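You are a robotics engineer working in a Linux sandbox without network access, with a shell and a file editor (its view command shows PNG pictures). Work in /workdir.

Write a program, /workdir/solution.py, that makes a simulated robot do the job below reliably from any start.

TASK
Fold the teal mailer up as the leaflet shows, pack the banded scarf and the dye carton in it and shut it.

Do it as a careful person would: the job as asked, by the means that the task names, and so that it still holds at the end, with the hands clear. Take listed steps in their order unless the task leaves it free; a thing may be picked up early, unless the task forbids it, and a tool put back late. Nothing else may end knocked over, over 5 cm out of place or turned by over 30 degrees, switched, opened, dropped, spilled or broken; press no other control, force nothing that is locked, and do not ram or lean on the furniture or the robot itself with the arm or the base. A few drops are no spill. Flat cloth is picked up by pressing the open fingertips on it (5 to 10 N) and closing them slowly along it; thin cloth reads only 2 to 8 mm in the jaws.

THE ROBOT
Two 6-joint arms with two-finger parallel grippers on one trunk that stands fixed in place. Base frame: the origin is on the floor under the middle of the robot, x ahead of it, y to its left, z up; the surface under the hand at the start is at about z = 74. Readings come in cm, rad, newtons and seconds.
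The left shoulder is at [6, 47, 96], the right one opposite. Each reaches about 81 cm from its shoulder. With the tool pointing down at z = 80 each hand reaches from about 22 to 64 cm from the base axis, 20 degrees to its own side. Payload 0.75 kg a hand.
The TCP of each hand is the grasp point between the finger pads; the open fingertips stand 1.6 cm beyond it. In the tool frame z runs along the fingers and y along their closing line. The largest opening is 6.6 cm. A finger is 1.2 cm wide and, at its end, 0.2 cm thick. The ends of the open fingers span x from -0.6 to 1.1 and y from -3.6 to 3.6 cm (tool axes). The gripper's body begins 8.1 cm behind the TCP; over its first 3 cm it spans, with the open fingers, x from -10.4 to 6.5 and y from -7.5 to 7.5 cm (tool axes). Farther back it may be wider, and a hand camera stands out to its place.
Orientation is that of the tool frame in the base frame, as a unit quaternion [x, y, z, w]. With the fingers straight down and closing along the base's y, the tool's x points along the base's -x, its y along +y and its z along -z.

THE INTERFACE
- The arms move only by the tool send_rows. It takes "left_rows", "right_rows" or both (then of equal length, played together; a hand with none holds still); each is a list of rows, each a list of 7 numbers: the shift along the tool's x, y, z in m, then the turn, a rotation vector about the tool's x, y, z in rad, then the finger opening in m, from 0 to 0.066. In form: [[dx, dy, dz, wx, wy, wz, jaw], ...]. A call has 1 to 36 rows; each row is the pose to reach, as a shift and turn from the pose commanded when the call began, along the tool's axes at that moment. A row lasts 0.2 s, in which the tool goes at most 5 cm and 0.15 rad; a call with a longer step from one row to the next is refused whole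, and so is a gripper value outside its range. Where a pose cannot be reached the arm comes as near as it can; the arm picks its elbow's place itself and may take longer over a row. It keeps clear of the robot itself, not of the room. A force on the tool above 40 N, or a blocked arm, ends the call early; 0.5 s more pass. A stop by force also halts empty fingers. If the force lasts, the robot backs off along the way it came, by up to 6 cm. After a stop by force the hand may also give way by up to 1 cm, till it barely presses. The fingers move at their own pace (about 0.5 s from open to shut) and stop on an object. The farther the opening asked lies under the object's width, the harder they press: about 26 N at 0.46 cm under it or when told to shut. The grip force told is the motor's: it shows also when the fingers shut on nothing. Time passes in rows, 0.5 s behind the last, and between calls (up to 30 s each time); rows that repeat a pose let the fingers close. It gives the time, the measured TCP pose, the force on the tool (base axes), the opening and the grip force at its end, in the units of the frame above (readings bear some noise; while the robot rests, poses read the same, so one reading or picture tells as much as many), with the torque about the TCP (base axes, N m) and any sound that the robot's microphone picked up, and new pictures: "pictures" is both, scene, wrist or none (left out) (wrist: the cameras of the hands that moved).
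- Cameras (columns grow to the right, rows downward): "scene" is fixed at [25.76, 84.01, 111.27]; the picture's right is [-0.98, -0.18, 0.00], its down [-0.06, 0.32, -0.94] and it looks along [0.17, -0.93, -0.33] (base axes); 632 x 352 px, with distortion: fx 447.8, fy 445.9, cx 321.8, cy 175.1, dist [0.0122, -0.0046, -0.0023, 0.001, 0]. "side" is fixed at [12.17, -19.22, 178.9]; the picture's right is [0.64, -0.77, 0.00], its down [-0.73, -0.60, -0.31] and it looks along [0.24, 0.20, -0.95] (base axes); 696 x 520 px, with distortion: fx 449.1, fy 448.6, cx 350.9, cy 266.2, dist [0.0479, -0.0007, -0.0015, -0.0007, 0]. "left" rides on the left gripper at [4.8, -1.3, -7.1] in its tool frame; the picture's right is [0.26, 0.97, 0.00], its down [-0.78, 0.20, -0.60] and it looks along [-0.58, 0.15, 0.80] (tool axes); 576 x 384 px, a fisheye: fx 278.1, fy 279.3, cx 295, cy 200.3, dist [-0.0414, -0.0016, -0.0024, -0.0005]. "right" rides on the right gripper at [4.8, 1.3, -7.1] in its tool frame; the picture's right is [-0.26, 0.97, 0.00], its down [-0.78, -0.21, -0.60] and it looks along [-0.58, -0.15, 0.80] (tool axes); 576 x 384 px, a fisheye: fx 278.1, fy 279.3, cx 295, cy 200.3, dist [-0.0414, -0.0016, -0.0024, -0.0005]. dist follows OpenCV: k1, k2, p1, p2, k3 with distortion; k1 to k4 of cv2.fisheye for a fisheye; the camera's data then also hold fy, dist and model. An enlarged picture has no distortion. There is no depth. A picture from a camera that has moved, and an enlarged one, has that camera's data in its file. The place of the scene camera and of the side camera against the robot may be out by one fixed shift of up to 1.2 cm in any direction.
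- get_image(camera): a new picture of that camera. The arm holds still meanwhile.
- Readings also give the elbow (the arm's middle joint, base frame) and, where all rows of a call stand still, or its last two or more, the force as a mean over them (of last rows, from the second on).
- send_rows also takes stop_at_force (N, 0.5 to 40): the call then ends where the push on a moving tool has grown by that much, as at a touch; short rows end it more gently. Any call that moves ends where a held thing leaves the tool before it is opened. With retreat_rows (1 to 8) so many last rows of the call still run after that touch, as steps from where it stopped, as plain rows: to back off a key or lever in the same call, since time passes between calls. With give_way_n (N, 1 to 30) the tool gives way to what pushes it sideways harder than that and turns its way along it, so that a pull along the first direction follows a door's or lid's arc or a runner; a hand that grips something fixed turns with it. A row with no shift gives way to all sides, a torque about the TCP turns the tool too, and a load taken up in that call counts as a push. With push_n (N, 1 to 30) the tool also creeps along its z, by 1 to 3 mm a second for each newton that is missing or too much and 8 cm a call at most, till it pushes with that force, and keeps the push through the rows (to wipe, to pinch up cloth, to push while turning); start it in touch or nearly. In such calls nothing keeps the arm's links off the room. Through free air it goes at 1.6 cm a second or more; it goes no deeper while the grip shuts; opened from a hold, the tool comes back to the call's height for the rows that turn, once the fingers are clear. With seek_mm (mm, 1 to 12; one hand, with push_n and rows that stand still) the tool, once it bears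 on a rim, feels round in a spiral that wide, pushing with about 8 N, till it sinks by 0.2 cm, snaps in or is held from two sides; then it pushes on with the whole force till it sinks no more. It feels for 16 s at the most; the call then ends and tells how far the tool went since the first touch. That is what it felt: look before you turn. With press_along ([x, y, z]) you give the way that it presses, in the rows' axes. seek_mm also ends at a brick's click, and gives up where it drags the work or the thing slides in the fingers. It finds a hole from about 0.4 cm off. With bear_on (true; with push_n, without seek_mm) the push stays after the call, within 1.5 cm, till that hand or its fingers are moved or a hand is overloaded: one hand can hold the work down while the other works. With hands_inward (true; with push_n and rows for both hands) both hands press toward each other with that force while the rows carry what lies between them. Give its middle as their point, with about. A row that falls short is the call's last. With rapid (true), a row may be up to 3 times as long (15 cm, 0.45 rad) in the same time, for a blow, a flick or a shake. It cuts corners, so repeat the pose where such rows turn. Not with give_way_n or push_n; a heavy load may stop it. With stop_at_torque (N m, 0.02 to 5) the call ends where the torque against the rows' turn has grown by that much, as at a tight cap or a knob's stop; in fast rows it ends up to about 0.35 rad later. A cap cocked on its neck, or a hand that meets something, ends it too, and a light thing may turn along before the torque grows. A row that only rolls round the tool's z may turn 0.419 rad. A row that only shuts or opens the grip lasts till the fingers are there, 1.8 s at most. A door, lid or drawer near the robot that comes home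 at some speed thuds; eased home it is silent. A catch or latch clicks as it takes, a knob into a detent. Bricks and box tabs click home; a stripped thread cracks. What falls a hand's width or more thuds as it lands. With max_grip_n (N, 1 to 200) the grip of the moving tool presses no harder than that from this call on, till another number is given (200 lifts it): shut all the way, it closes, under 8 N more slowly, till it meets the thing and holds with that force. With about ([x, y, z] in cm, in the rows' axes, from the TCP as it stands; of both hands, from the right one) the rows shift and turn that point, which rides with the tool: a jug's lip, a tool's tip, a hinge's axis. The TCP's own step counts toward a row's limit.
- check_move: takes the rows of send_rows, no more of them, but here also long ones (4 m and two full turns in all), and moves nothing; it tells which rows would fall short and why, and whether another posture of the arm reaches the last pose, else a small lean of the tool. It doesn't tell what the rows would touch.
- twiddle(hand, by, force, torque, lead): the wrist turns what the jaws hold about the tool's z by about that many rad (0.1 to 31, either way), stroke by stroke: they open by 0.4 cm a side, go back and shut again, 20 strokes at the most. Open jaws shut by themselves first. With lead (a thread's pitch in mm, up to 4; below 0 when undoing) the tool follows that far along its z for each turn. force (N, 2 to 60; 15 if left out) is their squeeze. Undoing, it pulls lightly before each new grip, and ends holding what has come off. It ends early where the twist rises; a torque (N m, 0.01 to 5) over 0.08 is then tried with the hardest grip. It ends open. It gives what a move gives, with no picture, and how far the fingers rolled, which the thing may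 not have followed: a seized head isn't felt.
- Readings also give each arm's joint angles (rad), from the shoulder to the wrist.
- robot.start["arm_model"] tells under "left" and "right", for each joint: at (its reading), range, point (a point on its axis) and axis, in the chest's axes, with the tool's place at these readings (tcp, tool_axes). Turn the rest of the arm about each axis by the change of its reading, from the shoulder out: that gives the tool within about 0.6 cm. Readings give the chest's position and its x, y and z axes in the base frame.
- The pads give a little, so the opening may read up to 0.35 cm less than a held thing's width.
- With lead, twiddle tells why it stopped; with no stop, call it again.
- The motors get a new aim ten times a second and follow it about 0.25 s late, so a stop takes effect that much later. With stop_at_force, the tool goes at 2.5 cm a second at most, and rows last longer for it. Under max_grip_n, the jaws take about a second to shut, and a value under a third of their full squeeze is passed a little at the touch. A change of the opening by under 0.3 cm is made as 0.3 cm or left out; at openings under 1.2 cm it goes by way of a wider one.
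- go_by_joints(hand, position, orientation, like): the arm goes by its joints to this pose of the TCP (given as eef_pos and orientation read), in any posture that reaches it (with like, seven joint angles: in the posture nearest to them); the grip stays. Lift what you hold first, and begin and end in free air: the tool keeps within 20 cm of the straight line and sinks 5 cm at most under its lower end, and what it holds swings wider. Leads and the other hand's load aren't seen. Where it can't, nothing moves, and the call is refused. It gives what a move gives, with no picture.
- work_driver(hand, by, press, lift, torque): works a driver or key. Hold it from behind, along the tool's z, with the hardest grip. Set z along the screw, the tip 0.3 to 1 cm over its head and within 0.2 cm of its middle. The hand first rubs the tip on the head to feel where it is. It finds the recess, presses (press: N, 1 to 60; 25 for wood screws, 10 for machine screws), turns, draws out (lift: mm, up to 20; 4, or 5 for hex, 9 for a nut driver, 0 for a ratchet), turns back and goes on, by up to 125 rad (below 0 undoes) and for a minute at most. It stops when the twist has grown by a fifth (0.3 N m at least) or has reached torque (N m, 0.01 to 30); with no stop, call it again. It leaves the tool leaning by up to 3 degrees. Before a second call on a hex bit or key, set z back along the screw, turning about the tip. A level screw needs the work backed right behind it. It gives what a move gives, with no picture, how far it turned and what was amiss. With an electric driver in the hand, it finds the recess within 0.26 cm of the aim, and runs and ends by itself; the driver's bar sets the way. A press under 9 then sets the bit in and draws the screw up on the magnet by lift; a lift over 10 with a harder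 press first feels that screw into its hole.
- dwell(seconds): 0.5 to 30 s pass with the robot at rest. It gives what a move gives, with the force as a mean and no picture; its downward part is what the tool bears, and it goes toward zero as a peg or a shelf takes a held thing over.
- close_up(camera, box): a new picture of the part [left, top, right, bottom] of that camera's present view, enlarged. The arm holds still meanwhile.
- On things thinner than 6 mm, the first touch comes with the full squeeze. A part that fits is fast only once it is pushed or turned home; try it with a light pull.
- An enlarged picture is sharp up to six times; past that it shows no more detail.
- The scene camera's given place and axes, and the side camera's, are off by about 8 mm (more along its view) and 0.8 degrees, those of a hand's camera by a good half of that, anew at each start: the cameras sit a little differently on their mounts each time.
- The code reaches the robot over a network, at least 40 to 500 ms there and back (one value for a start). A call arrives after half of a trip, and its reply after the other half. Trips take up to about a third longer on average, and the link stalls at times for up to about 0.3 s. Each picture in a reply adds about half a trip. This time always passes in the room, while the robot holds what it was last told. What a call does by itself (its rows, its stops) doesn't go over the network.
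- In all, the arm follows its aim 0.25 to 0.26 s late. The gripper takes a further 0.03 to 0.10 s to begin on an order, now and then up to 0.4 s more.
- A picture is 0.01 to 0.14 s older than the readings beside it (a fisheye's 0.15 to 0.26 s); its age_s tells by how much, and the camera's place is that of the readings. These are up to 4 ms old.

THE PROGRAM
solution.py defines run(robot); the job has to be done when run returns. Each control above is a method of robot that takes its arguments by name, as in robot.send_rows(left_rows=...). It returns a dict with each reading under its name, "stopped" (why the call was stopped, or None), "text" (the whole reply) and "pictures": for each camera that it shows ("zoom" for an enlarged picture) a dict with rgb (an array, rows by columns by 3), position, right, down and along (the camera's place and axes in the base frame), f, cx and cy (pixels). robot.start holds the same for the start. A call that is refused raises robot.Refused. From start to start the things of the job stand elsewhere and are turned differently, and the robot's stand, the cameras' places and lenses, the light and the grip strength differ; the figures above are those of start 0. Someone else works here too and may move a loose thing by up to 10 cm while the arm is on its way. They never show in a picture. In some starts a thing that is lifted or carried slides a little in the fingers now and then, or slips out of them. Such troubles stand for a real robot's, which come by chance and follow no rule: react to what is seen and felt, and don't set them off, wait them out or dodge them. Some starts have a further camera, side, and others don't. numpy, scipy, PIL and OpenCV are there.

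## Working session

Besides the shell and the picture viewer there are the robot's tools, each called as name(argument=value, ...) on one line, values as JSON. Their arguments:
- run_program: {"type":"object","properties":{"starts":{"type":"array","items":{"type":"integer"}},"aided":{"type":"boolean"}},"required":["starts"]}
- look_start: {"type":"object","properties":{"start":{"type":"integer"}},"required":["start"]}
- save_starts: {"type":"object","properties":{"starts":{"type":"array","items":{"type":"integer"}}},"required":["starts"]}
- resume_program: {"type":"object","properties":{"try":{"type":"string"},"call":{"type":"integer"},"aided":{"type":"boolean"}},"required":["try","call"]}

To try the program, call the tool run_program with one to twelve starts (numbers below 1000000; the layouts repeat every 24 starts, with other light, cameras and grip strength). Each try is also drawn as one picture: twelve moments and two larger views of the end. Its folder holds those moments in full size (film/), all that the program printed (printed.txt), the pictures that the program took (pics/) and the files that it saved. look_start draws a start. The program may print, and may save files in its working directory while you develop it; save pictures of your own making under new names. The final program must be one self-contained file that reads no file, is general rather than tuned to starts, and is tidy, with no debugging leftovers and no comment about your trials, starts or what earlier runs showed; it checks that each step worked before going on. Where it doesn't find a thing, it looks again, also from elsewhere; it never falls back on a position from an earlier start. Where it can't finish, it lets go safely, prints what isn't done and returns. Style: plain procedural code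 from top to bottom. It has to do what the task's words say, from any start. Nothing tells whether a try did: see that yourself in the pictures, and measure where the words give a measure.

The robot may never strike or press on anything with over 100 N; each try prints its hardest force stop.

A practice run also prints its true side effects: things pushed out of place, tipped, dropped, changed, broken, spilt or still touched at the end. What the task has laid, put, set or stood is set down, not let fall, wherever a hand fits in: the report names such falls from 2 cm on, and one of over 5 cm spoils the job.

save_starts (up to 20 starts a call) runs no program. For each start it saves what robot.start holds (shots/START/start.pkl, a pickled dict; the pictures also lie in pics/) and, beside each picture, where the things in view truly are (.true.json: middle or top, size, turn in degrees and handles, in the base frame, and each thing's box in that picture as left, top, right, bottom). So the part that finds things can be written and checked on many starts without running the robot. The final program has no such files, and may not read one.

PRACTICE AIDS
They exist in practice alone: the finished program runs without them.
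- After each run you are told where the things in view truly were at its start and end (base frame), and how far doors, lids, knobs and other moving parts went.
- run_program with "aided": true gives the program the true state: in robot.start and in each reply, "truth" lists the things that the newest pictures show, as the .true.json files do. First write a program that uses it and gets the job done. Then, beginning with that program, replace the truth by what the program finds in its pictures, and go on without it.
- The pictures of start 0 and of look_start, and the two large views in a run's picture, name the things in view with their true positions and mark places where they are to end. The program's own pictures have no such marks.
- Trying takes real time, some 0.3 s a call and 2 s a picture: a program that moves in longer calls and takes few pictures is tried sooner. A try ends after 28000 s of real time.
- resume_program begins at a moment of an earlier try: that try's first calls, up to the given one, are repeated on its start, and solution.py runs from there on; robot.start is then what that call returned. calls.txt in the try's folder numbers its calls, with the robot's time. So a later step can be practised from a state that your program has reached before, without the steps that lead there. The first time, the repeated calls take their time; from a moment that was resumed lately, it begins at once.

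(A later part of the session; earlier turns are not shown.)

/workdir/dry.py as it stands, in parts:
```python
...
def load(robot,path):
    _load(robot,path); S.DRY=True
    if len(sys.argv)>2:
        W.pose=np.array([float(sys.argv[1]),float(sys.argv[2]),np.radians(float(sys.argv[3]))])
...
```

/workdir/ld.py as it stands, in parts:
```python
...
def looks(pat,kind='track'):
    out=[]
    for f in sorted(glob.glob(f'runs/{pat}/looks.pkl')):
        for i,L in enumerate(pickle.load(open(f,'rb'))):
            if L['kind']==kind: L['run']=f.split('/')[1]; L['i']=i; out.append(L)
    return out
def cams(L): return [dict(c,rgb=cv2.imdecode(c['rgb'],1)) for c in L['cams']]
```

```bash
cd /workdir && cat src/e_track.py src/g_stage.py
```

```text
# ---------------------------------------------------------------- following the mailer while it is folded

NAMES = list(PANELS)
FLAP_SHAPES = ((0, 0, 0), (0, 8, 20), (18, 4, 20), (35, 4, 21), (50, 8, 25), (45, 30, 35), (52, 55, 58), (52, 72, 10), (90, 90, 90))


def make_edges():
    """A map of the flat blank's panels, 0.1 cm a pixel; points on their outlines, with normal, panel and whether cut."""
    labels, found = np.full((640, 640), -1, np.int32), []
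    shapes = [(i, PANELS[name][3]) for i, name in enumerate(NAMES)] + [(-1, slot) for slot in SLOTS]
    for i, outline in shapes:
        cv2.fillPoly(labels, [np.int32((np.array(outline) * 10 + 320) * 16)], i, shift=4)
    for i, outline in shapes:
        for a, b in zip(np.array(outline), np.roll(outline, -1, 0)):
            length = np.linalg.norm(b - a)
            normal = np.array([b[1] - a[1], a[0] - b[0]]) / length
            for q in np.linspace(a, b, 2 * int(length / 0.45) + 1)[1::2]:
                if not (abs(q[0]) > 22.2 and 1.6 < abs(q[1]) < 4.3):
                    beside = labels[tuple(np.rint((q + 0.12 * normal) * 10 + 320).astype(int)[::-1])]
                    found.append(([*q, HALF], [*normal, 0], max(i, 0), beside in (-1, max(i, 0))))
    return labels, *map(np.array, zip(*found))


LABELS, EDGE_POINT, EDGE_NORMAL, EDGE_PANEL, EDGE_CUT = make_edges()


def hangs_on(name, crease):
    return name == crease or name != "base" and hangs_on(PANELS[name][0], crease)


MOVES = np.array([[hangs_on(name, crease) for crease in NAMES] for name in NAMES])
RIMS = [np.vstack([np.linspace([*a, z], [*b, z], 1 + int(np.hypot(*np.subtract(a, b)) / 2.5), endpoint=False)
                   for a, b in zip(p[3], p[3][1:] + p[3][:1])]) for p in PANELS.values() for z in (HALF,)]


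def prepared(cam):
    """The camera with what the fit needs: how teal each pixel is, and whether it is card (1), hand (0) or neither (-1)."""
    rgb = cv2.GaussianBlur(cam["rgb"].astype(np.float32), (0, 0), 0.7)
    card = colours(cam)[0]
    dark = cv2.morphologyEx(np.uint8((rgb.max(2) < 70) & ~card), cv2.MORPH_OPEN, np.ones((5, 5)))
    known = cv2.erode(1 - dark, np.ones((7, 7)), borderValue=0)
    return dict(cam, teal=np.clip(rgb[..., 1] - rgb[..., 0], 0, None), known=known, sign=known * (2.0 * card - 1))


def world_frames(state):
    """Turns and shifts of all panels in the base frame. A state is the pose, then the crease angles in degrees."""
    rots, shifts = map(np.array, zip(*panel_frames(dict(zip(NAMES, state[3:]))).values()))
    return mailer_axes(state) @ rots, in_world(shifts, state)


def first_hit(rots, shifts, eye, points, skip=None):
    """How far behind each point its line of sight meets a panel; below 0 the point is hidden."""
    start, way = np.einsum("pi,pij->pj", eye - shifts, rots)[:, None], (points - eye) @ rots
    t = (HALF - start[..., 2]) / (way[..., 2] + 1e-9)
    u, v = (np.clip((start[..., k] + t * way[..., k]) * 10 + 320.5, 0, 639).astype(int) for k in (0, 1))
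    panel = np.arange(len(NAMES))[:, None]
    return (np.where((LABELS[v, u] == panel) & (panel != skip) & (t > 0), t, np.inf).min(0) - 1) * np.linalg.norm(points - eye, axis=1)


def match_edges(cam, rots, shifts, reach):
    """For each edge point at which the teal must end: place, panel, miss in pixels (nan: not found), and its gradient."""
    eye, rot = cam["position"], rots[EDGE_PANEL]
    middle, normal, face = np.einsum("nij,nj->ni", rot, EDGE_POINT) + shifts[EDGE_PANEL], np.einsum("nij,nj->ni", rot, EDGE_NORMAL), rot[..., 2]
    view, along = (eye - middle) / np.linalg.norm(eye - middle, axis=1)[:, None], np.cross(face, normal)
    side = np.sign(np.sum(face * view, 1))[:, None]
    out = np.cross(along, view) * side
    out /= np.linalg.norm(out, axis=1)[:, None]
    behind = first_hit(rots, shifts, eye, middle + 0.35 * out)
    use = (first_hit(rots, shifts, eye, middle - 0.3 * normal, EDGE_PANEL) > -0.1) & (
        np.isinf(behind) | EDGE_CUT & (behind > 0.3) & (np.sum(normal * view, 1) > 0.3))
    points = (middle + HALF * np.where(EDGE_CUT[:, None], side * face, out))[use]
    uv, n = edge_normals(cam, points, along[use], out[use])
    seen, strength = find_drop(cam["teal"], uv, n, reach, 0.5)
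    miss = np.where((strength > 6) & (pick(cam["known"], seen) > 0), np.sum((seen - uv) * n, 1), np.nan)
    gradient = np.stack([np.sum((project(cam, points + d) - uv) * n, 1) for d in np.eye(3) / 100], 1) * 100
    keep = pick(cam["known"], uv) > 0
    return points[keep], EDGE_PANEL[use][keep], miss[keep], gradient[keep]


def refine(cams, state, slack, reaches):
    """Moves the state so that the model's edges fall on those seen. Slack tells how freely each of its numbers moves."""
    prior = state
    for reach in reaches:
        rots, shifts = world_frames(state)
        points, panel, miss, gradient = map(np.concatenate, zip(*[match_edges(cam, rots, shifts, reach) for cam in cams]))
        axes = np.array([UP] + [rot @ [*PANELS[name][2], 0] * np.pi / 180 for name, rot in zip(NAMES[1:], rots[1:])])
        pivots = np.array([rot @ [*(PANELS[name][1] or (0, 0)), HALF] for name, rot in zip(NAMES, rots)]) + shifts
        turns = (np.cross(points, gradient) @ axes.T - gradient @ np.cross(axes, pivots).T) * MOVES[panel]
        jac = np.column_stack([gradient[:, :2], turns[:, 0], 0 * miss, turns[:, 1:]])
        jac, miss, step = np.nan_to_num(jac[np.isfinite(miss)]), miss[np.isfinite(miss)], np.zeros(len(state))
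        for _ in range(3):
            weighted = jac.T / (1 + ((miss - jac @ step) / (0.3 * reach)) ** 2) / (3 * reach)
            step = np.linalg.solve(weighted @ jac + np.diag(slack ** -2.0), weighted @ miss + (prior - state) / slack ** 2)
        state = state + step
    return state


def agreement(cams, state):
    """How well the mailer in this state explains the pictures, by the area it covers and by its edges."""
    rots, shifts = world_frames(state)
    total, points = 0, np.vstack([rim @ rot.T + shift for rim, rot, shift in zip(RIMS, rots, shifts)])
    for cam in cams:
        mask = np.zeros(cam["sign"].shape, np.uint8)
        for rim in np.split(np.int32(project(cam, points) * 4), np.cumsum([len(rim) for rim in RIMS])[:-1]):
            cv2.fillPoly(mask, [rim], 1, shift=2)
        total += cam["sign"][mask > 0].sum() / 25
        total += np.sum(np.nan_to_num(1.5 / (1 + (match_edges(cam, rots, shifts, 4)[2] / 2.5) ** 4)) - 0.5)
    return total


def with_angles(state, names, angles):
    state = state.copy()
    state[[3 + NAMES.index(name) for name in names]] = angles
    return state


def side_flap(hand):
    return [f"{hand} {part}" for part in ("outer", "top", "inner")]


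def settled(state):
    """The state within what the box allows: a rolled-in side wall holds its ears and the walls square."""
    angle = dict(zip(NAMES, state[3:]))
    for hand in HANDS:
        if angle[hand + " outer"] > 82 and sum(angle[name] for name in side_flap(hand)) > 255:
            state = with_angles(state, side_flap(hand) + [hand + " front ear", hand + " back ear", "front", "back"], 90)
    return with_angles(state, ["lid"], min(angle["lid"], 91))


def search_creases(cams, state, creases, gain):
    """Tries other angles for these creases, one after the other, and takes those that agree better by gain."""
    groups = [([name], np.arange(-12, 115, 9)) for name in NAMES[1:] if not name.endswith(("outer", "top", "inner"))]
    groups += [(side_flap(hand), FLAP_SHAPES) for hand in HANDS]
    if W.angle["tuck"] > 30:
        groups.append((["lid", "tuck"], [(lid, 90) for lid in (60, 70, 80, 90)]))
    for names, shapes in groups:
        if names[0] in creases:
            slack = with_angles(np.full(len(state), 1e-4), names, 15)
            tries = sorted((settled(with_angles(state, names, shape)) for shape in shapes), key=lambda s: -agreement(cams, s))
            best = max((settled(refine(cams, s, slack, (8, 4))) for s in tries[:3]), key=lambda s: agreement(cams, s))
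            if agreement(cams, best) > agreement(cams, state) + gain:
                state = best
    return state


def track(cams, changed=()):
    """Brings the mailer's pose and crease angles up to date from pictures. The changed creases may stand at any angle."""
    cams, angles = [prepared(cam) for cam in cams], [W.angle[name] for name in NAMES]
    rigid, slack = (np.r_[3, 3, 0.2, np.full(len(NAMES), degrees)] for degrees in (1e-4, 3))
    found = []
    for pose in (W.pose, W.pose + pose_change(search_pose(cams)[0], W.pose)):
        state = search_creases(cams, refine(cams, np.r_[pose, angles], rigid, (20, 12, 6)), changed, 2)
        found.append(settled(refine(cams, state, with_angles(slack, changed, 10), (10, 6, 4, 3))))
    state = found[int(agreement(cams, found[1]) > agreement(cams, found[0]) + 15)]
    if len(cams) > 1:
        state = settled(refine(cams, search_creases(cams, state, NAMES, 8), slack, (6, 4, 3)))
    W.pose, W.angle = state[:3], dict(zip(NAMES, state[3:]))


GOODS = {"banded scarf": (11.4, 5.4, 1.9), "dye carton": (9.0, 5.2, 1.8)}
GRIP_DEPTH = 1.2
# ---------------------------------------------------------------- getting ready, and keeping the mailer in reach

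VIEWS = (((-14, 2, 14), (30, 5, 90)), ((-10, -2, 9), (-20, 25, 40)), ((-14, 2, 8), (90, 25, 30)), ((-13, -3, 9), (-35, 28, -20)),
         ((-13, -2, 7), (-20, 30, 70)), ((-13, 2, 7), (30, 10, 10)), ((-14, 0, 6), (100, 20, 80)))
CELLS = np.stack(np.meshgrid(np.arange(0, 80, 0.25), np.arange(-70, 70, 0.25), indexing="ij"), -1)


def overhead(x, y, height, tilt=0, facing=0):
    """A pose in the base frame, with the open fingertips at x, y and the camera facing that azimuth."""
    rot = leaning(facing, tilt, facing)
    return Pose(np.array([x, y, TABLE + height]) - rot @ fingertip(OPEN, 0), rot, OPEN)


def find_blank():
    """Looks over the table from several places until the flat blank is in view."""
    for left, right in ((24, -12), (38, -2), (8, -28)):
        fly(left=[overhead(36, left, 26, -5, -50)], right=[overhead(36, right, 26, -5, 50)])
        W.pose, score = search_pose(pictures(*HANDS))
        if score > 0.45:
            return
    raise Stuck("the teal mailer is not to be seen")


def calibrate(views):
    """Learns the joints' offsets and the blank's pose from views of the blank; begins again if they disagree."""
    for _ in range(3):
        seen = []
        for point, lean in views:
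            fly(**{hand: [viewpoint(hand, point, lean)] for hand in HANDS})
            seen += filter(None, map(sight_blank, HANDS, pictures(*HANDS)))
            counts = [sum(view[0] == hand for view in seen) for hand in HANDS]
            error = fit_arms(seen) if min(counts) else np.inf
        if min(counts) >= 2 and error < 0.25:
            return
        find_blank()
    raise Stuck("the hands cannot be placed against the mailer")


def survey():
    cams = []
    for y in (-28, -12):
        fly(left=[overhead(33, y + 44, 26, -10)], right=[overhead(33, y, 26, -10)])
        cams += pictures(*HANDS)
    return cams


def map_table(cams):
    """For each cell of the table, how far it is to the nearest thing other than the mailer."""
    votes = np.zeros(CELLS.shape[:2])
    for cam in cams:
        taken = np.where(np.logical_or(*colours(cam)), -1.0, cam["rgb"].max(2) > 70)
        votes += pick(taken, project(cam, np.dstack([CELLS, np.full(votes.shape, TABLE + 0.6)])))
    things = cv2.morphologyEx(np.uint8((votes > 0) & (CELLS[..., 0] > 27)), cv2.MORPH_OPEN, np.ones((5, 5)))
    things = cv2.morphologyEx(things, cv2.MORPH_CLOSE, np.ones((17, 17)))
    W.room = (cv2.distanceTransform(1 - things, cv2.DIST_L2, 5) - cv2.distanceTransform(things, cv2.DIST_L2, 5)) / 4


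def crowding(points, pose, margin=1.2):
    """How far the worst of these points of the mailer's frame comes nearer than margin to other things."""
    return max(0, margin - sample(W.room, 4 * (in_world(points, pose)[:, :2] - CELLS[0, 0])[:, ::-1]).min())


def footprint():
    """Points along the edges of the mailer's panels that are low enough to meet things on the table."""
    points = folded({name: np.vstack([np.linspace([*a, 0], [*b, 0], 8) for a, b in zip(p[3], p[3][1:] + p[3][:1])])
                     for name, p in PANELS.items()}, W.angle)
    return points[points[:, 2] < 3.2]


def best_stage(yaw, points):
    """The pose of the mailer nearest to where both hands work best, with the table free at these points of its frame."""
    poses = [np.array([x, y, np.radians(yaw + d)]) for x in (36.5, 35.5) for y in np.arange(6, 23.0) for d in (0, -5, 5)]
    return min(poses, key=lambda p: 10 * crowding(points, p) + p[1] + abs(p[0] - 36.5) + 0.6 * abs(np.degrees(p[2]) - yaw))


def next_leg(goal):
    """The end of the first straight slide on a way to goal that keeps clear of other things."""
    points, change = footprint(), pose_change(goal, W.pose)
    margin = 2.5 - crowding(points, goal, 2.5)

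    def cost(via):
        legs = np.vstack([np.linspace(W.pose, via, 8)[1:], np.linspace(via, W.pose + change, 8)[1:]])
        detour = np.linalg.norm((via - W.pose) * [1, 1, 15]) + np.linalg.norm((W.pose + change - via) * [1, 1, 15])
        return sum(crowding(points, pose, margin) ** 2 for pose in legs) + 0.3 * detour + 1.5 * (via != W.pose + change).any()
    vias = [W.pose + change] + [np.array([x, y, W.pose[2] + part * change[2]]) for x in range(31, 42, 2) for y in range(6, 27, 3)
                                for part in (0, 0.5, 1)]
    step = min((via for via in vias if np.abs((via - W.pose) * [1, 1, 15]).max() > 0.7), key=cost) - W.pose
    return W.pose + step / np.ceil(abs(step[2]) / 0.6 + 1e-9)


def drag_blank(goal):
    """Presses the fingertips of both hands on panels that lie flat, and slides the mailer to goal."""
    if max(W.angle.values()) < 20:
        points = np.vstack([SURFACE[name] for name in PANELS if name.endswith(("inner", "ear", "wing", "tuck"))])
    else:
        points = np.array([(s * x, 0, HALF) for s in (-1, 1) for x in (17.5, 19, 20.5)])
    places = {}
    for hand in HANDS:
        ideal = 37, (W.pose[1] + goal[1]) / 2 - 21 * SIDE[hand]
        misses = [np.linalg.norm(in_world(points, pose)[:, :2] - ideal, axis=1) for pose in (W.pose, goal)]
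        places[hand] = points[np.maximum(*misses).argmin()]

    def at(hand, pose, height, down=0, pull=0):
        point = in_world([*places[hand][:2], 0.4 + height], pose)
        way = in_world(places[hand], goal) - in_world(places[hand])
        dx, dy, _ = point - W.arm[hand].point[0]
        away = np.degrees(np.arctan2(dy, dx))
        rot = leaning(away, np.clip(np.hypot(dx, dy) - 36, 0, 35), away)
        return Pose(point - rot @ fingertip(0, 0), rot, 0, pull * way / max(np.linalg.norm(way), 0.5) - down * UP)
    fly(**{hand: [at(hand, W.pose, 10), at(hand, W.pose, 2)] for hand in HANDS})
    play({hand: [at(hand, W.pose, 0.5)] for hand in HANDS}, speed=0.7, free=True)
    play({hand: [at(hand, W.pose, 0), at(hand, W.pose, 0, 4)] for hand in HANDS}, speed=0.4)
    play({hand: [at(hand, pose, 0, 4, 2.5) for pose in np.linspace(W.pose, goal, 5)[[0, 0, 1, 2, 3, 4]]] for hand in HANDS},
         speed=0.8, hold=2, push_n=9, press_along=unit(sum(-arm.goal[1][2] for arm in W.arm.values())).tolist())
    for arm in W.arm.values():
        arm.lost = True
    play({hand: [at(hand, goal, 0), at(hand, goal, 3)] for hand in HANDS}, speed=1.5)
    play({hand: [at(hand, goal, 12)] for hand in HANDS})
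    W.pose = goal


def slide_box(goal):
    """Takes the box by its front wall and slides it to goal."""
    hand = "left" if W.pose[1] + goal[1] > 16 else "right"
    pinch_front_wall(hand, 0)
    go(hand, *[carried(present(hand), pose) for pose in np.linspace(W.pose, goal, 5)[1:]], speed=0.8, spin=0.04, hold=2)
    W.pose = goal
    free_front_wall(hand)


def stage(yaw, reach, slack=(1.8, 2.2, 0.11)):
    """Slides the mailer to where the next step can be done, with the table free to reach cm on its right."""
    for _ in range(8):
        points = np.vstack([footprint(), [(reach, y, 0) for y in range(-7, 8)], [(reach - 3, y, 0) for y in range(-12, 13)]])
        goal = best_stage(yaw, points)
        if ((np.abs(pose_change(goal, W.pose)) < slack).all() and W.pose[1] < 23
                and crowding(points, W.pose) < crowding(points, goal) + 0.9):
            return
        flat = max(W.angle[hand + " outer"] + W.angle[hand + " inner"] for hand in HANDS) < 12
        try:
            (drag_blank if flat else slide_box)(next_leg(goal))
        except Blocked:
            back_off()
        look(*HANDS)
    raise Stuck("the mailer does not slide into reach")
```

```bash
cd /workdir && cat src/h_pack.py src/w_run.py src/x_dev.py; cat ed.py ld.py lg.py
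```

```text
# ---------------------------------------------------------------- packing

def over_thing(thing, height, jaw, flip):
    """The right hand's pose with the fingertips height over a thing's top, and the jaws across its width."""
    facing = np.degrees(thing[3]) + 180 * flip
    rot = leaning(facing, 4, facing)
    return Pose(thing[:3] + height * UP - rot @ fingertip(jaw, 0), rot, jaw)


def take_thing(name):
    """Grips the scarf or the carton across its width and lifts it a little."""
    arm, thing = W.arm["right"], find_thing(name)
    flip = min((0, 1), key=lambda k: posture(arm, over_thing(thing, 0, OPEN, k))[2]
               + abs(posture(arm, over_thing(thing, 0, OPEN, k))[0][5]))
    fly(right=[over_thing(thing, 9, OPEN, flip)])
    for _ in range(4):
        fly(right=[over_thing(thing, 3, OPEN, flip)])
        before, thing = thing, find_thing(name, thing)
        if np.linalg.norm(thing[:2] - before[:2]) < 1.5:
            break
    go("right", over_thing(thing, 0.6, OPEN, flip), speed=0.6, free=True)
    go("right", over_thing(thing, -GRIP_DEPTH, OPEN, flip), speed=0.5, hold=2)
    go("right", over_thing(thing, -GRIP_DEPTH, 0, flip), hold=6, max_grip_n=12)
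    if abs(W.reply["right_grip_width"] - GOODS[name][1]) > 0.7:
        raise Blocked(f"the grip misses the {name}")
    go("right", over_thing(thing, 1.8, 0, flip), speed=0.8, carrying=True)


def put_thing(name, floor):
    """Carries the thing over the side wall and sets it down on floor, the height of what lies in the box."""
    def at(x, y, bottom, jaw=0):
        return spot("right", (x, y, bottom + GOODS[name][2] - GRIP_DEPTH), (0, 6, 0), jaw)
    play({"right": flight("right", at(-19, -3, 3.8))}, speed=2, spin=0.1, free=True, carrying=True)
    go("right", at(-17.5, -3, 7.8), at(-1, -3, 7.8), speed=1.5, carrying=True)
    go("right", at(-1, -0.3, 7.5), at(-1, -0.1, floor - 0.1), speed=0.6, hold=2, carrying=True)
    go("right", at(-1, -0.1, floor - 0.1, GOODS[name][1] + 0.6), hold=4, max_grip_n=200)
    go("right", at(-1, -0.2, 7, GOODS[name][1] + 0.6), at(-1, -3, 8.5, OPEN), speed=1)


def pack(name, floor):
    take_thing(name)
    hold_side_wall("left", 60)
    put_thing(name, floor)
    fly(right=[spot("right", (-16, -4, 16), (0, 8, 0), OPEN)])
    let_go("left")


# ---------------------------------------------------------------- the job

def back_off():
    """Frees both hands after a move that was cut short."""
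    for hand, arm in W.arm.items():
        jaw = max(arm.jaw, min(W.reply[hand + "_grip_width"] + 2, OPEN))
        for shift in (np.zeros(3), -4 * arm.goal[1][:, 2], 6 * UP):
            try:
                go(hand, shifted(present(hand, jaw), shift), speed=1.5, max_grip_n=200)
            except (Blocked, Stuck):
                continue


def fold(action, args, least, changed, yaw=-90, reach=24):
    """Does one step of the folding, again if need be, until each crease in least stands at its angle or more."""
    for tries in range(5):
        lacking = [name for name in least if W.angle[name] < least[name]]
        if not lacking:
            return
        if tries == 4:
            raise Stuck(f"the {lacking[0]} panel does not stay folded")
        try:
            stage(yaw, reach)
            action(*args)
        except Blocked:
            back_off()
        look(*HANDS, changed=changed)


def lift_wall(wall):
    if W.angle[f"left {wall} ear"] < 9:
        loosen_ear(wall)
    raise_wall(wall)


def get_ready(robot):
    W.robot, W.reply, W.angle = robot, robot.start, dict.fromkeys(PANELS, 0.0)
    for hand in HANDS:
        W.arm[hand] = make_arm(robot.start, hand)
        W.arm[hand].mount = fit_mount(robot.start, hand)[:2]
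    find_blank()
    calibrate(VIEWS[:4])
    map_table(survey())
    stage(-90, 24, (1.0, 1.2, 0.06))
    calibrate(VIEWS)


def raise_walls():
    for wall in ("back", "front"):
        fold(lift_wall, [wall], {wall: 30}, [wall, f"left {wall} ear"])
    fold(crease_front_wall, [], {"front": 72}, ["front"])
    fold(crease_back_wall, [], {"back": 72}, ["back"])


def fold_ears():
    for hand in HANDS:
        for wall in ("back", "front"):
            fold(fold_ear, [hand, wall], {f"{hand} {wall} ear": 72}, [f"{hand} {wall} ear"])
    fold(straighten_walls, [], {"back": 82, "front": 82}, ["back", "front"])


def fold_sides():
    for hand, yaw, reach in (("right", -90, 24), ("left", -80, 10)):
        flap = [f"{hand} {part}" for part in ("outer", "top", "inner")]
        fold(lift_side, [hand], {flap[0]: 20}, flap, yaw, reach)
        fold(latch_side, [hand], {flap[0]: 80, flap[2]: 80}, flap, yaw, min(reach, 12.5))


def pack_goods():
    stage(-88, 10)
    pack("banded scarf", 0.3)
    look(*HANDS)
    stage(-88, 10)
    pack("dye carton", 2.2)
    look(*HANDS)


def shut_box():
    for hand in ("right", "left"):
        fold(fold_wing, [hand], {hand + " wing": 84}, [hand + " wing"], -88, 10)
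    fold(fold_tuck, [], {"tuck": 42}, ["tuck"], -88, 10)
    fold(shut_lid, [], {"lid": 85}, ["lid", "tuck"], -88, 10)


import pickle, time, traceback, sys
np.set_printoptions(precision=2, suppress=True, linewidth=200)
AIDED = True; LOOKS = []; LOG = []; BIAS = np.zeros(3); TR = {}; TC = [-9]; T0 = time.time()
def truth(): return TR
def tpose(T):
    m = T['teal mailer']; a = np.radians(m['yaw'])
    for n, sg in (('back wall', 1), ('front wall', -1)):
        if n in T:
            d = (np.array(T[n]['pivot']) - m['centre']) * sg; b = np.arctan2(d[1], d[0]) - np.pi / 2
            a = a + np.pi * np.round((b - a) / np.pi); break
    if 'left outer wall' in T and 'right outer wall' in T:
        d = np.array(T['right outer wall']['pivot']) - T['left outer wall']['pivot']; a = np.arctan2(d[1], d[0])
    return W.pose + pose_change([m['centre'][0], m['centre'][1], a], W.pose)
def short(n): return ''.join(w[0] for w in n.split()) if ' ' in n else n
def key_of(n): return n.replace(' wall top',' top').replace(' wall','').replace('lid wing','wing').replace('tuck flap','tuck')
def tangles(T0):
    T={key_of(n):t for n,t in T0.items() if 'now' in t}; A={k:t['now'] for k,t in T.items()}
    def ang(k,sg):
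        d=mailer_axes().T@np.array(T[k]['axis'])*(1 if k.startswith('left') else -1); return np.degrees(np.arctan2(d[2]*sg,d[1]))
    for s in HANDS:
        if s+' front ear' in T: A.setdefault('front',ang(s+' front ear',-1))
        if s+' back ear' in T: A.setdefault('back',ang(s+' back ear',1))
    for s in HANDS:
        if s+' wing' in T and 'back' in A: A.setdefault('lid',(ang(s+' wing',1)-A['back']+90)%360-90)
    return A
def astr(A): return ' '.join(f"{short(n)}={v:.0f}" for n, v in sorted(A.items()) if abs(v) > 1.5)
def pstr(p): return f"({p[0]:.1f},{p[1]:.1f},{np.degrees(p[2]):.0f})"
def where(): return '/'.join(f.name for f in traceback.extract_stack()[:-2] if f.filename.endswith('solution.py') and f.name not in ('run','guarded','look','fold','track','<module>','play','go','fly','<listcomp>'))
def say(*a): print(f"[{W.reply['clock']:.0f}]", *a, flush=True)
_take = take_readings
def take_readings(reply):
    odd=[l for l in reply.get('text','').split('\n') if l.strip() and not l.startswith(('left_','right_','chest','clock','truth','stops so far','picture')) and 'joints allow' not in l]
    if 'left_joint angles' in reply:
        _take(reply); LOG.append(dict(where=' '.join(f'{f.name}:{f.lineno}' for f in traceback.extract_stack()[:-1] if f.filename.endswith('solution.py') and f.name not in ('run','guarded','fold','play','go')), pose=W.pose,
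            reply={k:v for k,v in reply.items() if k not in ('pictures','text','truth')}, arms={h:dict(goal=a.goal,force=a.force,jaw=a.jaw,now=tool_pose(h),q=a.q,offset=a.offset,lead=a.lead,command=a.command) for h,a in W.arm.items()}))
    if odd: say('  TEXT',where(),' / '.join(odd)[:200])
    if reply.get('pictures') and reply['clock'] > TC[0] + 3: TR.clear()
    if reply.get('pictures'): TC[0] = reply['clock']; TR.update({t['name'].replace('teal mailer ', ''): t for t in reply.get('truth', [])})
def keep(kind, cams, **k):
    LOOKS.append(dict(kind=kind, where=where(), clock=W.reply['clock'], cams=[dict(c, rgb=cv2.imencode('.png', c['rgb'])[1]) for c in cams], truth=dict(TR),
        pose=None if W.pose is None else W.pose.copy(), angle=dict(W.angle), hands={h:(*tool_pose(h),W.reply[h+'_grip_width']) for h in HANDS}, **k))
_track = globals().get('track')
def track(cams, changed=()):
    keep('track', cams, changed=list(changed)); old = dict(W.angle)
    if not AIDED: _track(cams, changed)
    has = 'teal mailer' in TR
    if has: tp, ta = tpose(TR) + W.bias, tangles(TR); LOOKS[-1].update(tpose=tp, tangle=ta)
    if AIDED and has: W.pose = tp; W.angle.update(ta)
    err = ''
    if has and not AIDED: err = ' ERR '+pstr(W.pose-tp)+' '+' '.join(f'{short(k)}{W.angle[k]-v:+.0f}' for k,v in ta.items() if abs(W.angle[k]-v)>5)
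    say(where(), pstr(W.pose), ' '.join(f"{short(k)}={v:.0f}" for k,v in W.angle.items() if abs(v-old[k])>3 or k in changed)+err)
_find_thing = globals().get('find_thing')
def find_thing(name, near=None):
    if not AIDED: return _find_thing(name, near)
    if near is None: fly(right=[overhead(33, -25, 24, -10)])
    c = pictures('right')[0]; keep('thing', [c], name=name, near=near)
    if name not in TR: take_readings(W.robot.get_image(camera='scene'))
    t = TR[name]; a = np.radians(t['yaw']); a = a if near is None else a + np.pi*np.round((near[3]-a)/np.pi)
    say(name, t['centre'], t['yaw']); return np.array([*t['centre'][:2], t['foot_top_z'][1], a])
_fit_arms = fit_arms
def fit_arms(views):
    e = _fit_arms(views); W.last = (len(views), e); W.views = list(views); return e
_calibrate = calibrate
def calibrate(views):
    _calibrate(views); W.bias = W.pose - tpose(TR) if 'teal mailer' in TR else np.zeros(3); say('cal', W.last[0], round(W.last[1], 3), pstr(W.pose), 'err', pstr(W.pose - tpose(TR)) if 'teal mailer' in TR else '', *[np.degrees(a.offset).round(1) for a in W.arm.values()])
_map_table = map_table
def map_table(cams):
    keep('survey', cams); _map_table(cams); np.save('room.npy', W.room)
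_next_leg = next_leg
def next_leg(goal):
    g = _next_leg(goal); say('slide', pstr(W.pose), '>', pstr(g), 'goal', pstr(goal)); return g
_back_off = back_off
def back_off():
    e = sys.exc_info(); say('BLOCKED', str(e[1])[:110], [f'{f.name}:{f.lineno}' for f in traceback.extract_tb(e[2])][1:]); _back_off()
def save_state(name):
    pickle.dump({k: v for k, v in vars(W).items() if k != 'robot'}, open(name + '.state', 'wb')); say('STATE', name, f'real {time.time()-T0:.0f}')
def guarded(robot, state, *steps):
    try:
        if state: vars(W).update(pickle.load(open(state, 'rb'))); W.robot = robot; take_readings(robot.start)
        else: get_ready(robot); save_state('ready')
        for f in steps: f(); save_state(f.__name__)
    except Exception as e: say('ERR', type(e).__name__, str(e)[:100], [f'{f.name}:{f.lineno}' for f in traceback.extract_tb(sys.exc_info()[2])])
    finally: pickle.dump(LOOKS, open('looks.pkl', 'wb')); pickle.dump(LOG, open('log.pkl', 'wb'))
def sub(f,a,b,n=1):
    f=f if '/' in f or f.endswith('.py') else [g for g in __import__('glob').glob('src/'+f+'_*.py')][0]
    s=open(f).read(); assert s.count(a)>=1,(f,a); open(f,'w').write(s.replace(a,b) if n==0 else s.replace(a,b,n))
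import pickle,glob,cv2,numpy as np
def looks(pat,kind='track'):
    out=[]
    for f in sorted(glob.glob(f'runs/{pat}/looks.pkl')):
        for i,L in enumerate(pickle.load(open(f,'rb'))):
            if L['kind']==kind: L['run']=f.split('/')[1]; L['i']=i; out.append(L)
    return out
def cams(L): return [dict(c,rgb=cv2.imdecode(c['rgb'],1)) for c in L['cams']]
"""python3 lg.py run first last : per-call tip miss (mailer frame), force"""
import pickle,sys,glob,numpy as np
np.set_printoptions(precision=1,suppress=True,linewidth=200)
L=pickle.load(open(glob.glob('runs/'+sys.argv[1]+'*/log.pkl')[0],'rb')); a,b=map(float,sys.argv[2:4]); hands=sys.argv[4:] or ['left','right']
for e in L:
    r=e['reply']
    if not a<=r['clock']<=b: continue
    c,s=np.cos(e['pose'][2]),np.sin(e['pose'][2]); R=np.array([[c,-s,0],[s,c,0],[0,0,1]]); o=f"{r['clock']:.0f} {' '.join(e['where'].split()[-2:]):34s}"
    for h in hands:
        A=e['arms'][h]; t=np.array([0.38,0,1.6]); g=A['goal'][0]+A['goal'][1]@t; n=A['now'][0]+A['now'][1]@t
        o+=f" {h[0]} at {(n-[*e['pose'][:2],74])@R} miss {(n-g)@R} F {(np.array(r[h+'_force'])@R).round().astype(int)}"+(f" g {r[h+'_grip_width']}/{r[h+'_finger_force']} q {np.degrees(A['q']).round().astype(int)}" if len(hands)==1 else '')
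    print(o)
```

```bash
cd /workdir && ls runs | tail -12; for s in 7 20 0 3 15 16; do echo == $s; grep -n "click\|BLOCKED\|STATE" runs/072_start$s/printed.txt | cut -c1-170 | head -14; done
```

```text
068_start4
069_start4
070_start4
071_start11
071_start15
071_start3
072_start0
072_start15
072_start16
072_start20
072_start3
072_start7
== 7
5:[82] STATE ready real 214
16:[309] STATE raise_walls real 649
27:[531] STATE fold_ears real 1031
34:[657]   TEXT fold_sides/latch_side/squeeze_side heard: click, click
41:[814]   TEXT fold_sides/latch_side/squeeze_side heard: click, click
43:[841] STATE fold_sides real 1669
52:[980] STATE pack_goods real 1919
61:[1205] STATE shut_box real 2302
== 20
4:[39] BLOCKED stopped in row 7 (left hand): the force on the tool passed its limit at 40 N (the readings are from after the  ['drag_blank:1124', 'play:236']
11:[117] STATE ready real 296
24:[352] STATE raise_walls real 739
35:[568] STATE fold_ears real 1104
39:[663]   TEXT fold_sides/latch_side/squeeze_side heard: click, click
44:[788]   TEXT fold_sides/latch_side/squeeze_side heard: click, click
46:[814] STATE fold_sides real 1652
53:[922] STATE pack_goods real 1863
64:[1166] STATE shut_box real 2275
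== 0
7:[118] STATE ready real 287
18:[370] STATE raise_walls real 749
29:[616] STATE fold_ears real 1151
36:[794] BLOCKED stopped in row 7 (right hand): the force on the tool passed its limit at 40 N (the readings are from after the ['latch_side:940', 'squeeze_side:912', 'go
40:[852] BLOCKED stopped in row 8 (right hand): the force on the tool passed its limit at 40 N (the readings are from after the ['latch_side:940', 'squeeze_side:912', 'go
44:[909] BLOCKED stopped in row 8 (right hand): the force on the tool passed its limit at 40 N (the readings are from after the ['latch_side:940', 'squeeze_side:912', 'go
== 3
7:[102] STATE ready real 253
18:[329] STATE raise_walls real 644
29:[555] STATE fold_ears real 1019
36:[682] BLOCKED stopped in row 5 (right hand): the force on the tool passed its limit at 40 N (the readings are from after the ['latch_side:940', 'squeeze_side:915', 'go
== 15
9:[125] STATE ready real 317
20:[359] STATE raise_walls real 750
31:[588] STATE fold_ears real 1124
36:[690]   TEXT fold_sides/latch_side/squeeze_side heard: click, click
45:[883] STATE fold_sides real 1773
56:[1060] STATE pack_goods real 2093
65:[1267] BLOCKED stopped in row 16 (left hand): the force on the tool passed its limit at 40 N (the readings are from after the ['shut_lid:1006', 'go:652', 'play:236']
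79:[1502] BLOCKED stopped in row 16 (left hand): the force on the tool passed its limit at 40 N (the readings are from after the ['shut_lid:1006', 'go:652', 'play:236']
== 16
5:[83] STATE ready real 205
16:[310] STATE raise_walls real 608
27:[535] STATE fold_ears real 981
33:[661]   TEXT fold_sides/latch_side/squeeze_side heard: click, click
40:[816]   TEXT fold_sides/latch_side/squeeze_side heard: click, click
42:[844] STATE fold_sides real 1580
51:[985] STATE pack_goods real 1838
66:[1269] STATE shut_box real 2261
```

```bash
cd /workdir && python3 - <<'E'
import pickle,numpy as np
np.set_printoptions(precision=1,suppress=True,linewidth=200)
for s in (7,20,16,15,0,3):
    L=pickle.load(open(f'runs/072_start{s}/log.pkl','rb'))
    print('==',s)
    n=0
    for e in L:
        w=e['where']
        if 'squeeze_side' in w or 'press_side' in w:
            r=e['reply']
            c,sn=np.cos(e['pose'][2]),np.sin(e['pose'][2]); R=np.array([[c,-sn,0],[sn,c,0],[0,0,1]])
            h=min(('left','right'),key=lambda h:np.linalg.norm(e['arms'][h]['force']-[0,0,-5])<0.1)
            A=e['arms'][h]; t=np.array([0.38,0,1.6]); g=A['goal'][0]+A['goal'][1]@t; nn=A['now'][0]+A['now'][1]@t
            if 'let_go' in w: continue
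            n+=1
            if n>14: break
            print(f"{r['clock']:.0f} {w.split()[-1]:18s} {h[0]} at {(nn-[*e['pose'][:2],74])@R} miss {(nn-g)@R} F {(np.array(r[h+'_force'])@R).round().astype(int)} g {r[h+'_grip_width']}/{r[h+'_finger_force']}")
E
```

```text
== 7
652 squeeze_side:912   r at [ 7.7 -0.9  2.3] miss [ 0.  -0.1 -0.2] F [12 -8  4] g 3.78/0.9
656 squeeze_side:913   r at [ 8.8 -0.9  2.4] miss [-0.3 -0.1 -0.1] F [-20  11  -6] g 0.87/13.1
657 squeeze_side:915   l at [-3.6 -5.6  3.9] miss [ 0.2  0.2 -0.1] F [-1  0 15] g 0.19/33.4
659 squeeze_side:916   r at [ 9.2 -0.8  1.1] miss [ 0.2 -0.  -0.5] F [-2  1 -6] g 2.51/0.1
660 squeeze_side:917   r at [ 9.1 -0.9  7.9] miss [ 0.1 -0.1 -0.6] F [ 1  0 -7] g 2.51/0.1
662 press_side:922     r at [ 8.9 -1.1  6.8] miss [ 0.1 -0.3 -0.5] F [-5  2  6] g 0.0/25.4
666 press_side:923     r at [ 8.8 -1.   6.7] miss [ 0.  -0.2  0.1] F [-2  0 33] g 0.0/24.8
809 squeeze_side:912   l at [-7.8 -0.8  2.5] miss [-0.2  0.  -0.1] F [-11  -4   6] g 3.6/2.2
812 squeeze_side:913   l at [-9.1 -0.7  2.4] miss [-0.   0.1 -0.1] F [11  4 -5] g 0.84/16.4
814 squeeze_side:915   l at [-9.1 -0.6  1.8] miss [-0.1  0.2  0.4] F [-9 -3 23] g 0.9/18.0
816 squeeze_side:916   l at [-9.4 -0.8  1.2] miss [-0.4 -0.  -0.4] F [ 1  1 -8] g 2.48/0.0
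817 squeeze_side:917   l at [-9.1 -0.9  8.2] miss [-0.1 -0.1 -0.3] F [-1  0 -6] g 2.48/0.1
818 press_side:922     l at [-8.9 -0.8  7.1] miss [-0.1  0.  -0.2] F [ 0 -1  4] g 0.0/23.2
822 press_side:923     l at [-8.9 -0.8  6.5] miss [-0.1  0.  -0.1] F [ 2  0 26] g 0.0/23.7
== 20
657 squeeze_side:912   r at [ 7.6 -0.7  2.7] miss [-0.   0.1  0.1] F [ 9 -7  4] g 3.82/0.4
661 squeeze_side:913   r at [ 9.  -0.7  2.5] miss [-0.1  0.1 -0. ] F [-6  3 -6] g 0.85/17.2
663 squeeze_side:915   l at [-3.3 -5.5  4.1] miss [0.4 0.2 0.1] F [-1 -1 12] g 0.2/27.1
665 squeeze_side:916   r at [ 9.1 -0.7  1.6] miss [ 0.1  0.1 -0. ] F [-10   5  -5] g 2.54/0.0
666 squeeze_side:917   r at [ 9.3 -0.9  8.1] miss [ 0.3 -0.1 -0.4] F [ 2 -1 -6] g 2.54/0.0
668 press_side:922     r at [ 8.9 -0.8  7.2] miss [ 0.1  0.  -0.1] F [-2  1  4] g 0.0/21.2
671 press_side:923     r at [ 8.8 -0.6  6.6] miss [-0.   0.2  0. ] F [-6  5 30] g 0.0/21.0
782 squeeze_side:912   l at [-7.6 -0.8  2.6] miss [0.1 0.  0. ] F [-8 -6  4] g 3.69/2.8
786 squeeze_side:913   l at [-9.  -0.7  2.6] miss [0.1 0.1 0.1] F [13  6 -5] g 0.85/19.4
788 squeeze_side:915   l at [-9.  -0.9  0.9] miss [-0.  -0.1 -0.5] F [ 2 -1 10] g 0.91/5.9
789 squeeze_side:916   l at [-9.3 -0.9  1.6] miss [-0.3 -0.1 -0. ] F [ 7  4 -5] g 2.51/0.0
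790 squeeze_side:917   l at [-9.3 -0.7  8.5] miss [-0.3  0.1  0. ] F [ 0  0 -6] g 2.51/0.1
792 press_side:922     l at [-8.9 -0.6  7.2] miss [-0.1  0.2 -0.1] F [1 0 4] g 0.0/18.4
796 press_side:923     l at [-8.8 -0.6  6.7] miss [-0.   0.2  0.1] F [ 0  1 25] g 0.0/18.6
== 16
656 squeeze_side:912   r at [ 7.6 -0.6  2.8] miss [-0.   0.2  0.2] F [12 -6  3] g 3.86/0.7
660 squeeze_side:913   r at [ 9.  -0.6  2.6] miss [-0.1  0.2  0.1] F [-19  11  -4] g 0.87/9.3
661 squeeze_side:915   l at [-3.4 -5.4  3.9] miss [ 0.2  0.3 -0.1] F [-2 -2 13] g 0.19/26.7
663 squeeze_side:916   r at [ 9.1 -0.6  1.3] miss [ 0.1  0.2 -0.3] F [-7  3 -7] g 2.51/0.1
664 squeeze_side:917   r at [ 9.1 -0.7  8.2] miss [ 0.1  0.1 -0.3] F [ 1 -1 -6] g 2.51/0.0
666 press_side:922     r at [ 8.9 -0.8  6.9] miss [ 0.1 -0.  -0.4] F [ 1 -1  2] g 0.0/21.6
669 press_side:923     r at [ 8.8 -0.8  6.7] miss [-0.   0.   0.1] F [ 9 -4 22] g 0.0/21.7
810 squeeze_side:912   l at [-7.7 -0.7  2.6] miss [-0.  0.  0.] F [-10  -4   5] g 3.67/2.5
814 squeeze_side:913   l at [-9.  -0.8  2.6] miss [0.1 0.  0.1] F [ 6  3 -4] g 0.87/11.4
816 squeeze_side:915   l at [-9.  -0.7  1.5] miss [-0.   0.1  0.1] F [-7 -3 16] g 0.93/12.8
818 squeeze_side:916   l at [-9.2 -0.9  1.3] miss [-0.2 -0.1 -0.3] F [ 2  0 -6] g 2.51/0.0
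819 squeeze_side:917   l at [-9.  -0.9  8.2] miss [-0.  -0.1 -0.3] F [-1 -1 -7] g 2.51/0.0
821 press_side:922     l at [-8.9 -0.9  7.1] miss [-0.1 -0.1 -0.2] F [-1 -1  4] g 0.0/19.4
824 press_side:923     l at [-8.8 -0.9  6.6] miss [ 0.  -0.1 -0. ] F [ 1 -1 25] g 0.0/19.2
== 15
685 squeeze_side:912   r at [ 7.6 -0.8  2.5] miss [ 0.  -0.  -0.1] F [12 -8  3] g 3.74/0.3
689 squeeze_side:913   r at [ 9.  -0.8  2.6] miss [-0.1 -0.   0.1] F [-15   8  -4] g 0.86/10.9
690 squeeze_side:915   l at [-3.6 -5.5  3.8] miss [ 0.1  0.2 -0.2] F [-1  1 11] g 0.2/33.4
692 squeeze_side:916   r at [ 9.2 -0.9  1.2] miss [ 0.2 -0.1 -0.4] F [-3  2 -6] g 2.5/0.0
694 squeeze_side:917   r at [ 9.1 -1.   8.2] miss [ 0.1 -0.2 -0.3] F [ 3 -1 -6] g 2.5/0.0
695 press_side:922     r at [ 8.9 -1.1  6.9] miss [ 0.1 -0.3 -0.4] F [-3  2  4] g 0.0/25.3
699 press_side:923     r at [ 8.8 -1.   6.7] miss [-0.  -0.2  0.1] F [-6  2 34] g 0.0/25.6
848 squeeze_side:912   l at [-7.6 -0.8  2.4] miss [ 0.   0.  -0.1] F [-9 -4  4] g 3.78/0.5
851 squeeze_side:913   l at [-9.  -0.7  2.5] miss [ 0.1  0.1 -0. ] F [11  3 -4] g 0.82/32.7
853 squeeze_side:915   l at [-8.9 -0.7  2.4] miss [0.1 0.1 1. ] F [-9 -7 38] g 0.82/33.0
854 squeeze_side:916   l at [-9.2 -1.   1.2] miss [-0.2 -0.2 -0.4] F [-1 -1 -6] g 2.54/0.1
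856 squeeze_side:917   l at [-8.9 -1.   8.3] miss [ 0.1 -0.2 -0.2] F [-1 -1 -6] g 2.54/0.0
858 press_side:922     l at [-9.  -1.   6.9] miss [-0.2 -0.2 -0.4] F [4 1 5] g 0.0/24.8
861 press_side:923     l at [-8.9 -0.9  6.8] miss [-0.1 -0.1  0.2] F [-6 -5 32] g 0.0/24.2
== 0
721 squeeze_side:912   r at [ 7.5 -0.7  3. ] miss [-0.1  0.1  0.5] F [13 -8  5] g 3.82/1.1
725 squeeze_side:913   r at [ 8.6 -0.9  2.7] miss [-0.5 -0.1  0.2] F [-15   9  -4] g 1.62/20.3
727 squeeze_side:915   l at [-3.5 -5.6  3.9] miss [ 0.3  0.1 -0.1] F [-1  0 12] g 0.19/26.2
728 squeeze_side:916   r at [ 8.7 -1.   1.3] miss [-0.3 -0.2 -0.3] F [-7  3 -6] g 2.59/1.4
730 squeeze_side:917   r at [ 9.1 -0.8  8.1] miss [ 0.1  0.  -0.4] F [ 1  0 -6] g 2.56/0.1
732 press_side:922     r at [ 8.7 -0.9  7.1] miss [-0.1 -0.1 -0.2] F [-2  1  4] g 0.0/20.5
736 press_side:923     r at [ 8.8 -0.8  6.7] miss [-0.  -0.   0.1] F [-1  1 25] g 0.0/20.6
794 squeeze_side:912   r at [ 6.1 -1.2  7.1] miss [-1.5 -0.5  4.5] F [-6  5  7] g 3.76/0.5
852 squeeze_side:912   r at [ 7.2 -0.   5.7] miss [-0.5  0.8  3.1] F [-7  7  5] g 3.89/0.8
909 squeeze_side:912   r at [ 7.2 -0.   5.4] miss [-0.4  0.8  2.8] F [-11   8   2] g 3.94/7.6
== 3
677 squeeze_side:912   r at [ 7.6 -0.7  2.9] miss [-0.   0.   0.3] F [11 -6  4] g 3.78/1.0
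680 squeeze_side:913   r at [ 8.9 -0.7  2.5] miss [-0.2  0.1  0. ] F [-6  3 -7] g 0.82/28.7
682 squeeze_side:915   l at [-3.5 -5.6  4. ] miss [0.2 0.3 0. ] F [1 0 2] g 0.19/32.9
```

```bash
cd /workdir && python3 - <<'E'
import ld,cv2,numpy as np
Ls=ld.looks('07[012]_start*','thing')
print(len(Ls))
ims=[]
for L in Ls:
    print(L['run'],L['name'],L['near'] is not None, L['name'] in L['truth'] and (L['truth'][L['name']]['centre'],L['truth'][L['name']]['yaw']))
for L in [Ls[i] for i in (0,1,2,3,-8,-7,-6,-5,-4,-3,-2,-1)]:
    ims.append(ld.cams(L)[0]['rgb'][...,::-1])
cv2.imwrite('pics/things.png',np.vstack([np.hstack(ims[i:i+3]) for i in range(0,12,3)]))
for L in ld.looks('072_start*'):
    if 'fold_sides' in L['where'] and L['run'] in('072_start15','072_start0'): print(L['run'],round(L['clock']),L['where'],{k:round(v,1) for k,v in L['tangle'].items() if k.split()[-1] in('outer','top','inner') and abs(v)>1})
E
```

```text
16
072_start15 banded scarf False ([48.2, -27.9, 75.8], -53.0)
072_start15 banded scarf True ([48.2, -27.9, 75.8], -53.0)
072_start15 dye carton False ([39.8, -33.4, 75.8], -62.0)
072_start15 dye carton True ([39.8, -33.4, 75.8], -62.0)
072_start16 banded scarf False ([39.1, -20.8, 75.8], 149.0)
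072_start16 banded scarf True ([39.1, -20.8, 75.8], 149.0)
072_start16 dye carton False ([44.8, -12.7, 75.8], 140.0)
072_start16 dye carton True ([44.8, -12.7, 75.8], 140.0)
072_start20 banded scarf False ([40.5, -34.2, 75.8], 97.0)
072_start20 banded scarf True ([40.5, -34.2, 75.8], 97.0)
072_start20 dye carton False ([50.5, -33.7, 75.8], 88.0)
072_start20 dye carton True ([50.5, -33.7, 75.8], 88.0)
072_start7 banded scarf False ([40.0, -25.9, 75.8], 88.0)
072_start7 banded scarf True ([40.0, -25.9, 75.8], 88.0)
072_start7 dye carton False ([49.9, -26.9, 75.8], 79.0)
072_start7 dye carton True ([49.9, -26.9, 75.8], 79.0)
072_start0 632 fold_sides/lift_side {}
072_start0 684 fold_sides {'right inner': 16.8, 'right top': 8.5, 'right outer': 34.9}
072_start0 700 fold_sides/latch_side {'right inner': 16.8, 'right top': 8.5}
072_start0 756 fold_sides {'right inner': 50.9, 'right top': 55.8, 'right outer': 49.5}
072_start0 772 fold_sides/latch_side {'right inner': 50.9, 'right top': 55.8}
072_start0 814 fold_sides {'right inner': -1.4, 'right top': 73.2, 'right outer': 52.4}
072_start0 830 fold_sides/latch_side {'right inner': -1.4, 'right top': 73.1, 'right outer': 52.0}
072_start0 871 fold_sides {'right inner': 6.1, 'right top': 73.4, 'right outer': 52.5}
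072_start0 887 fold_sides/latch_side {'right inner': 6.1, 'right top': 73.3}
072_start0 930 fold_sides {'right inner': 6.1, 'right top': 73.4, 'right outer': 52.5}
072_start15 602 fold_sides/lift_side {}
072_start15 650 fold_sides {'right inner': 21.1, 'right top': 1.3, 'right outer': 34.8}
072_start15 664 fold_sides/latch_side {'right inner': 21.1, 'right top': 1.3}
072_start15 720 fold_sides {'right top': 93.8, 'right outer': 89.6, 'right inner': 85.6}
072_start15 747 fold_sides/stage {'right top': 93.7, 'right outer': 89.6, 'right inner': 85.6}
072_start15 762 fold_sides/lift_side {'right inner': 85.6, 'right top': 93.7, 'right outer': 89.6}
072_start15 810 fold_sides {'left inner': 21.7, 'right top': 93.7, 'left top': 1.4, 'right outer': 89.6, 'left outer': 36.6, 'right inner': 85.7}
072_start15 825 fold_sides/latch_side {'right inner': 85.7, 'right top': 93.6, 'right outer': 89.6, 'left inner': 21.7}
072_start15 883 fold_sides {'left top': 69.5, 'right top': 93.6, 'right outer': 89.6, 'left outer': 89.9, 'left inner': 108.6, 'right inner': 85.8}
```

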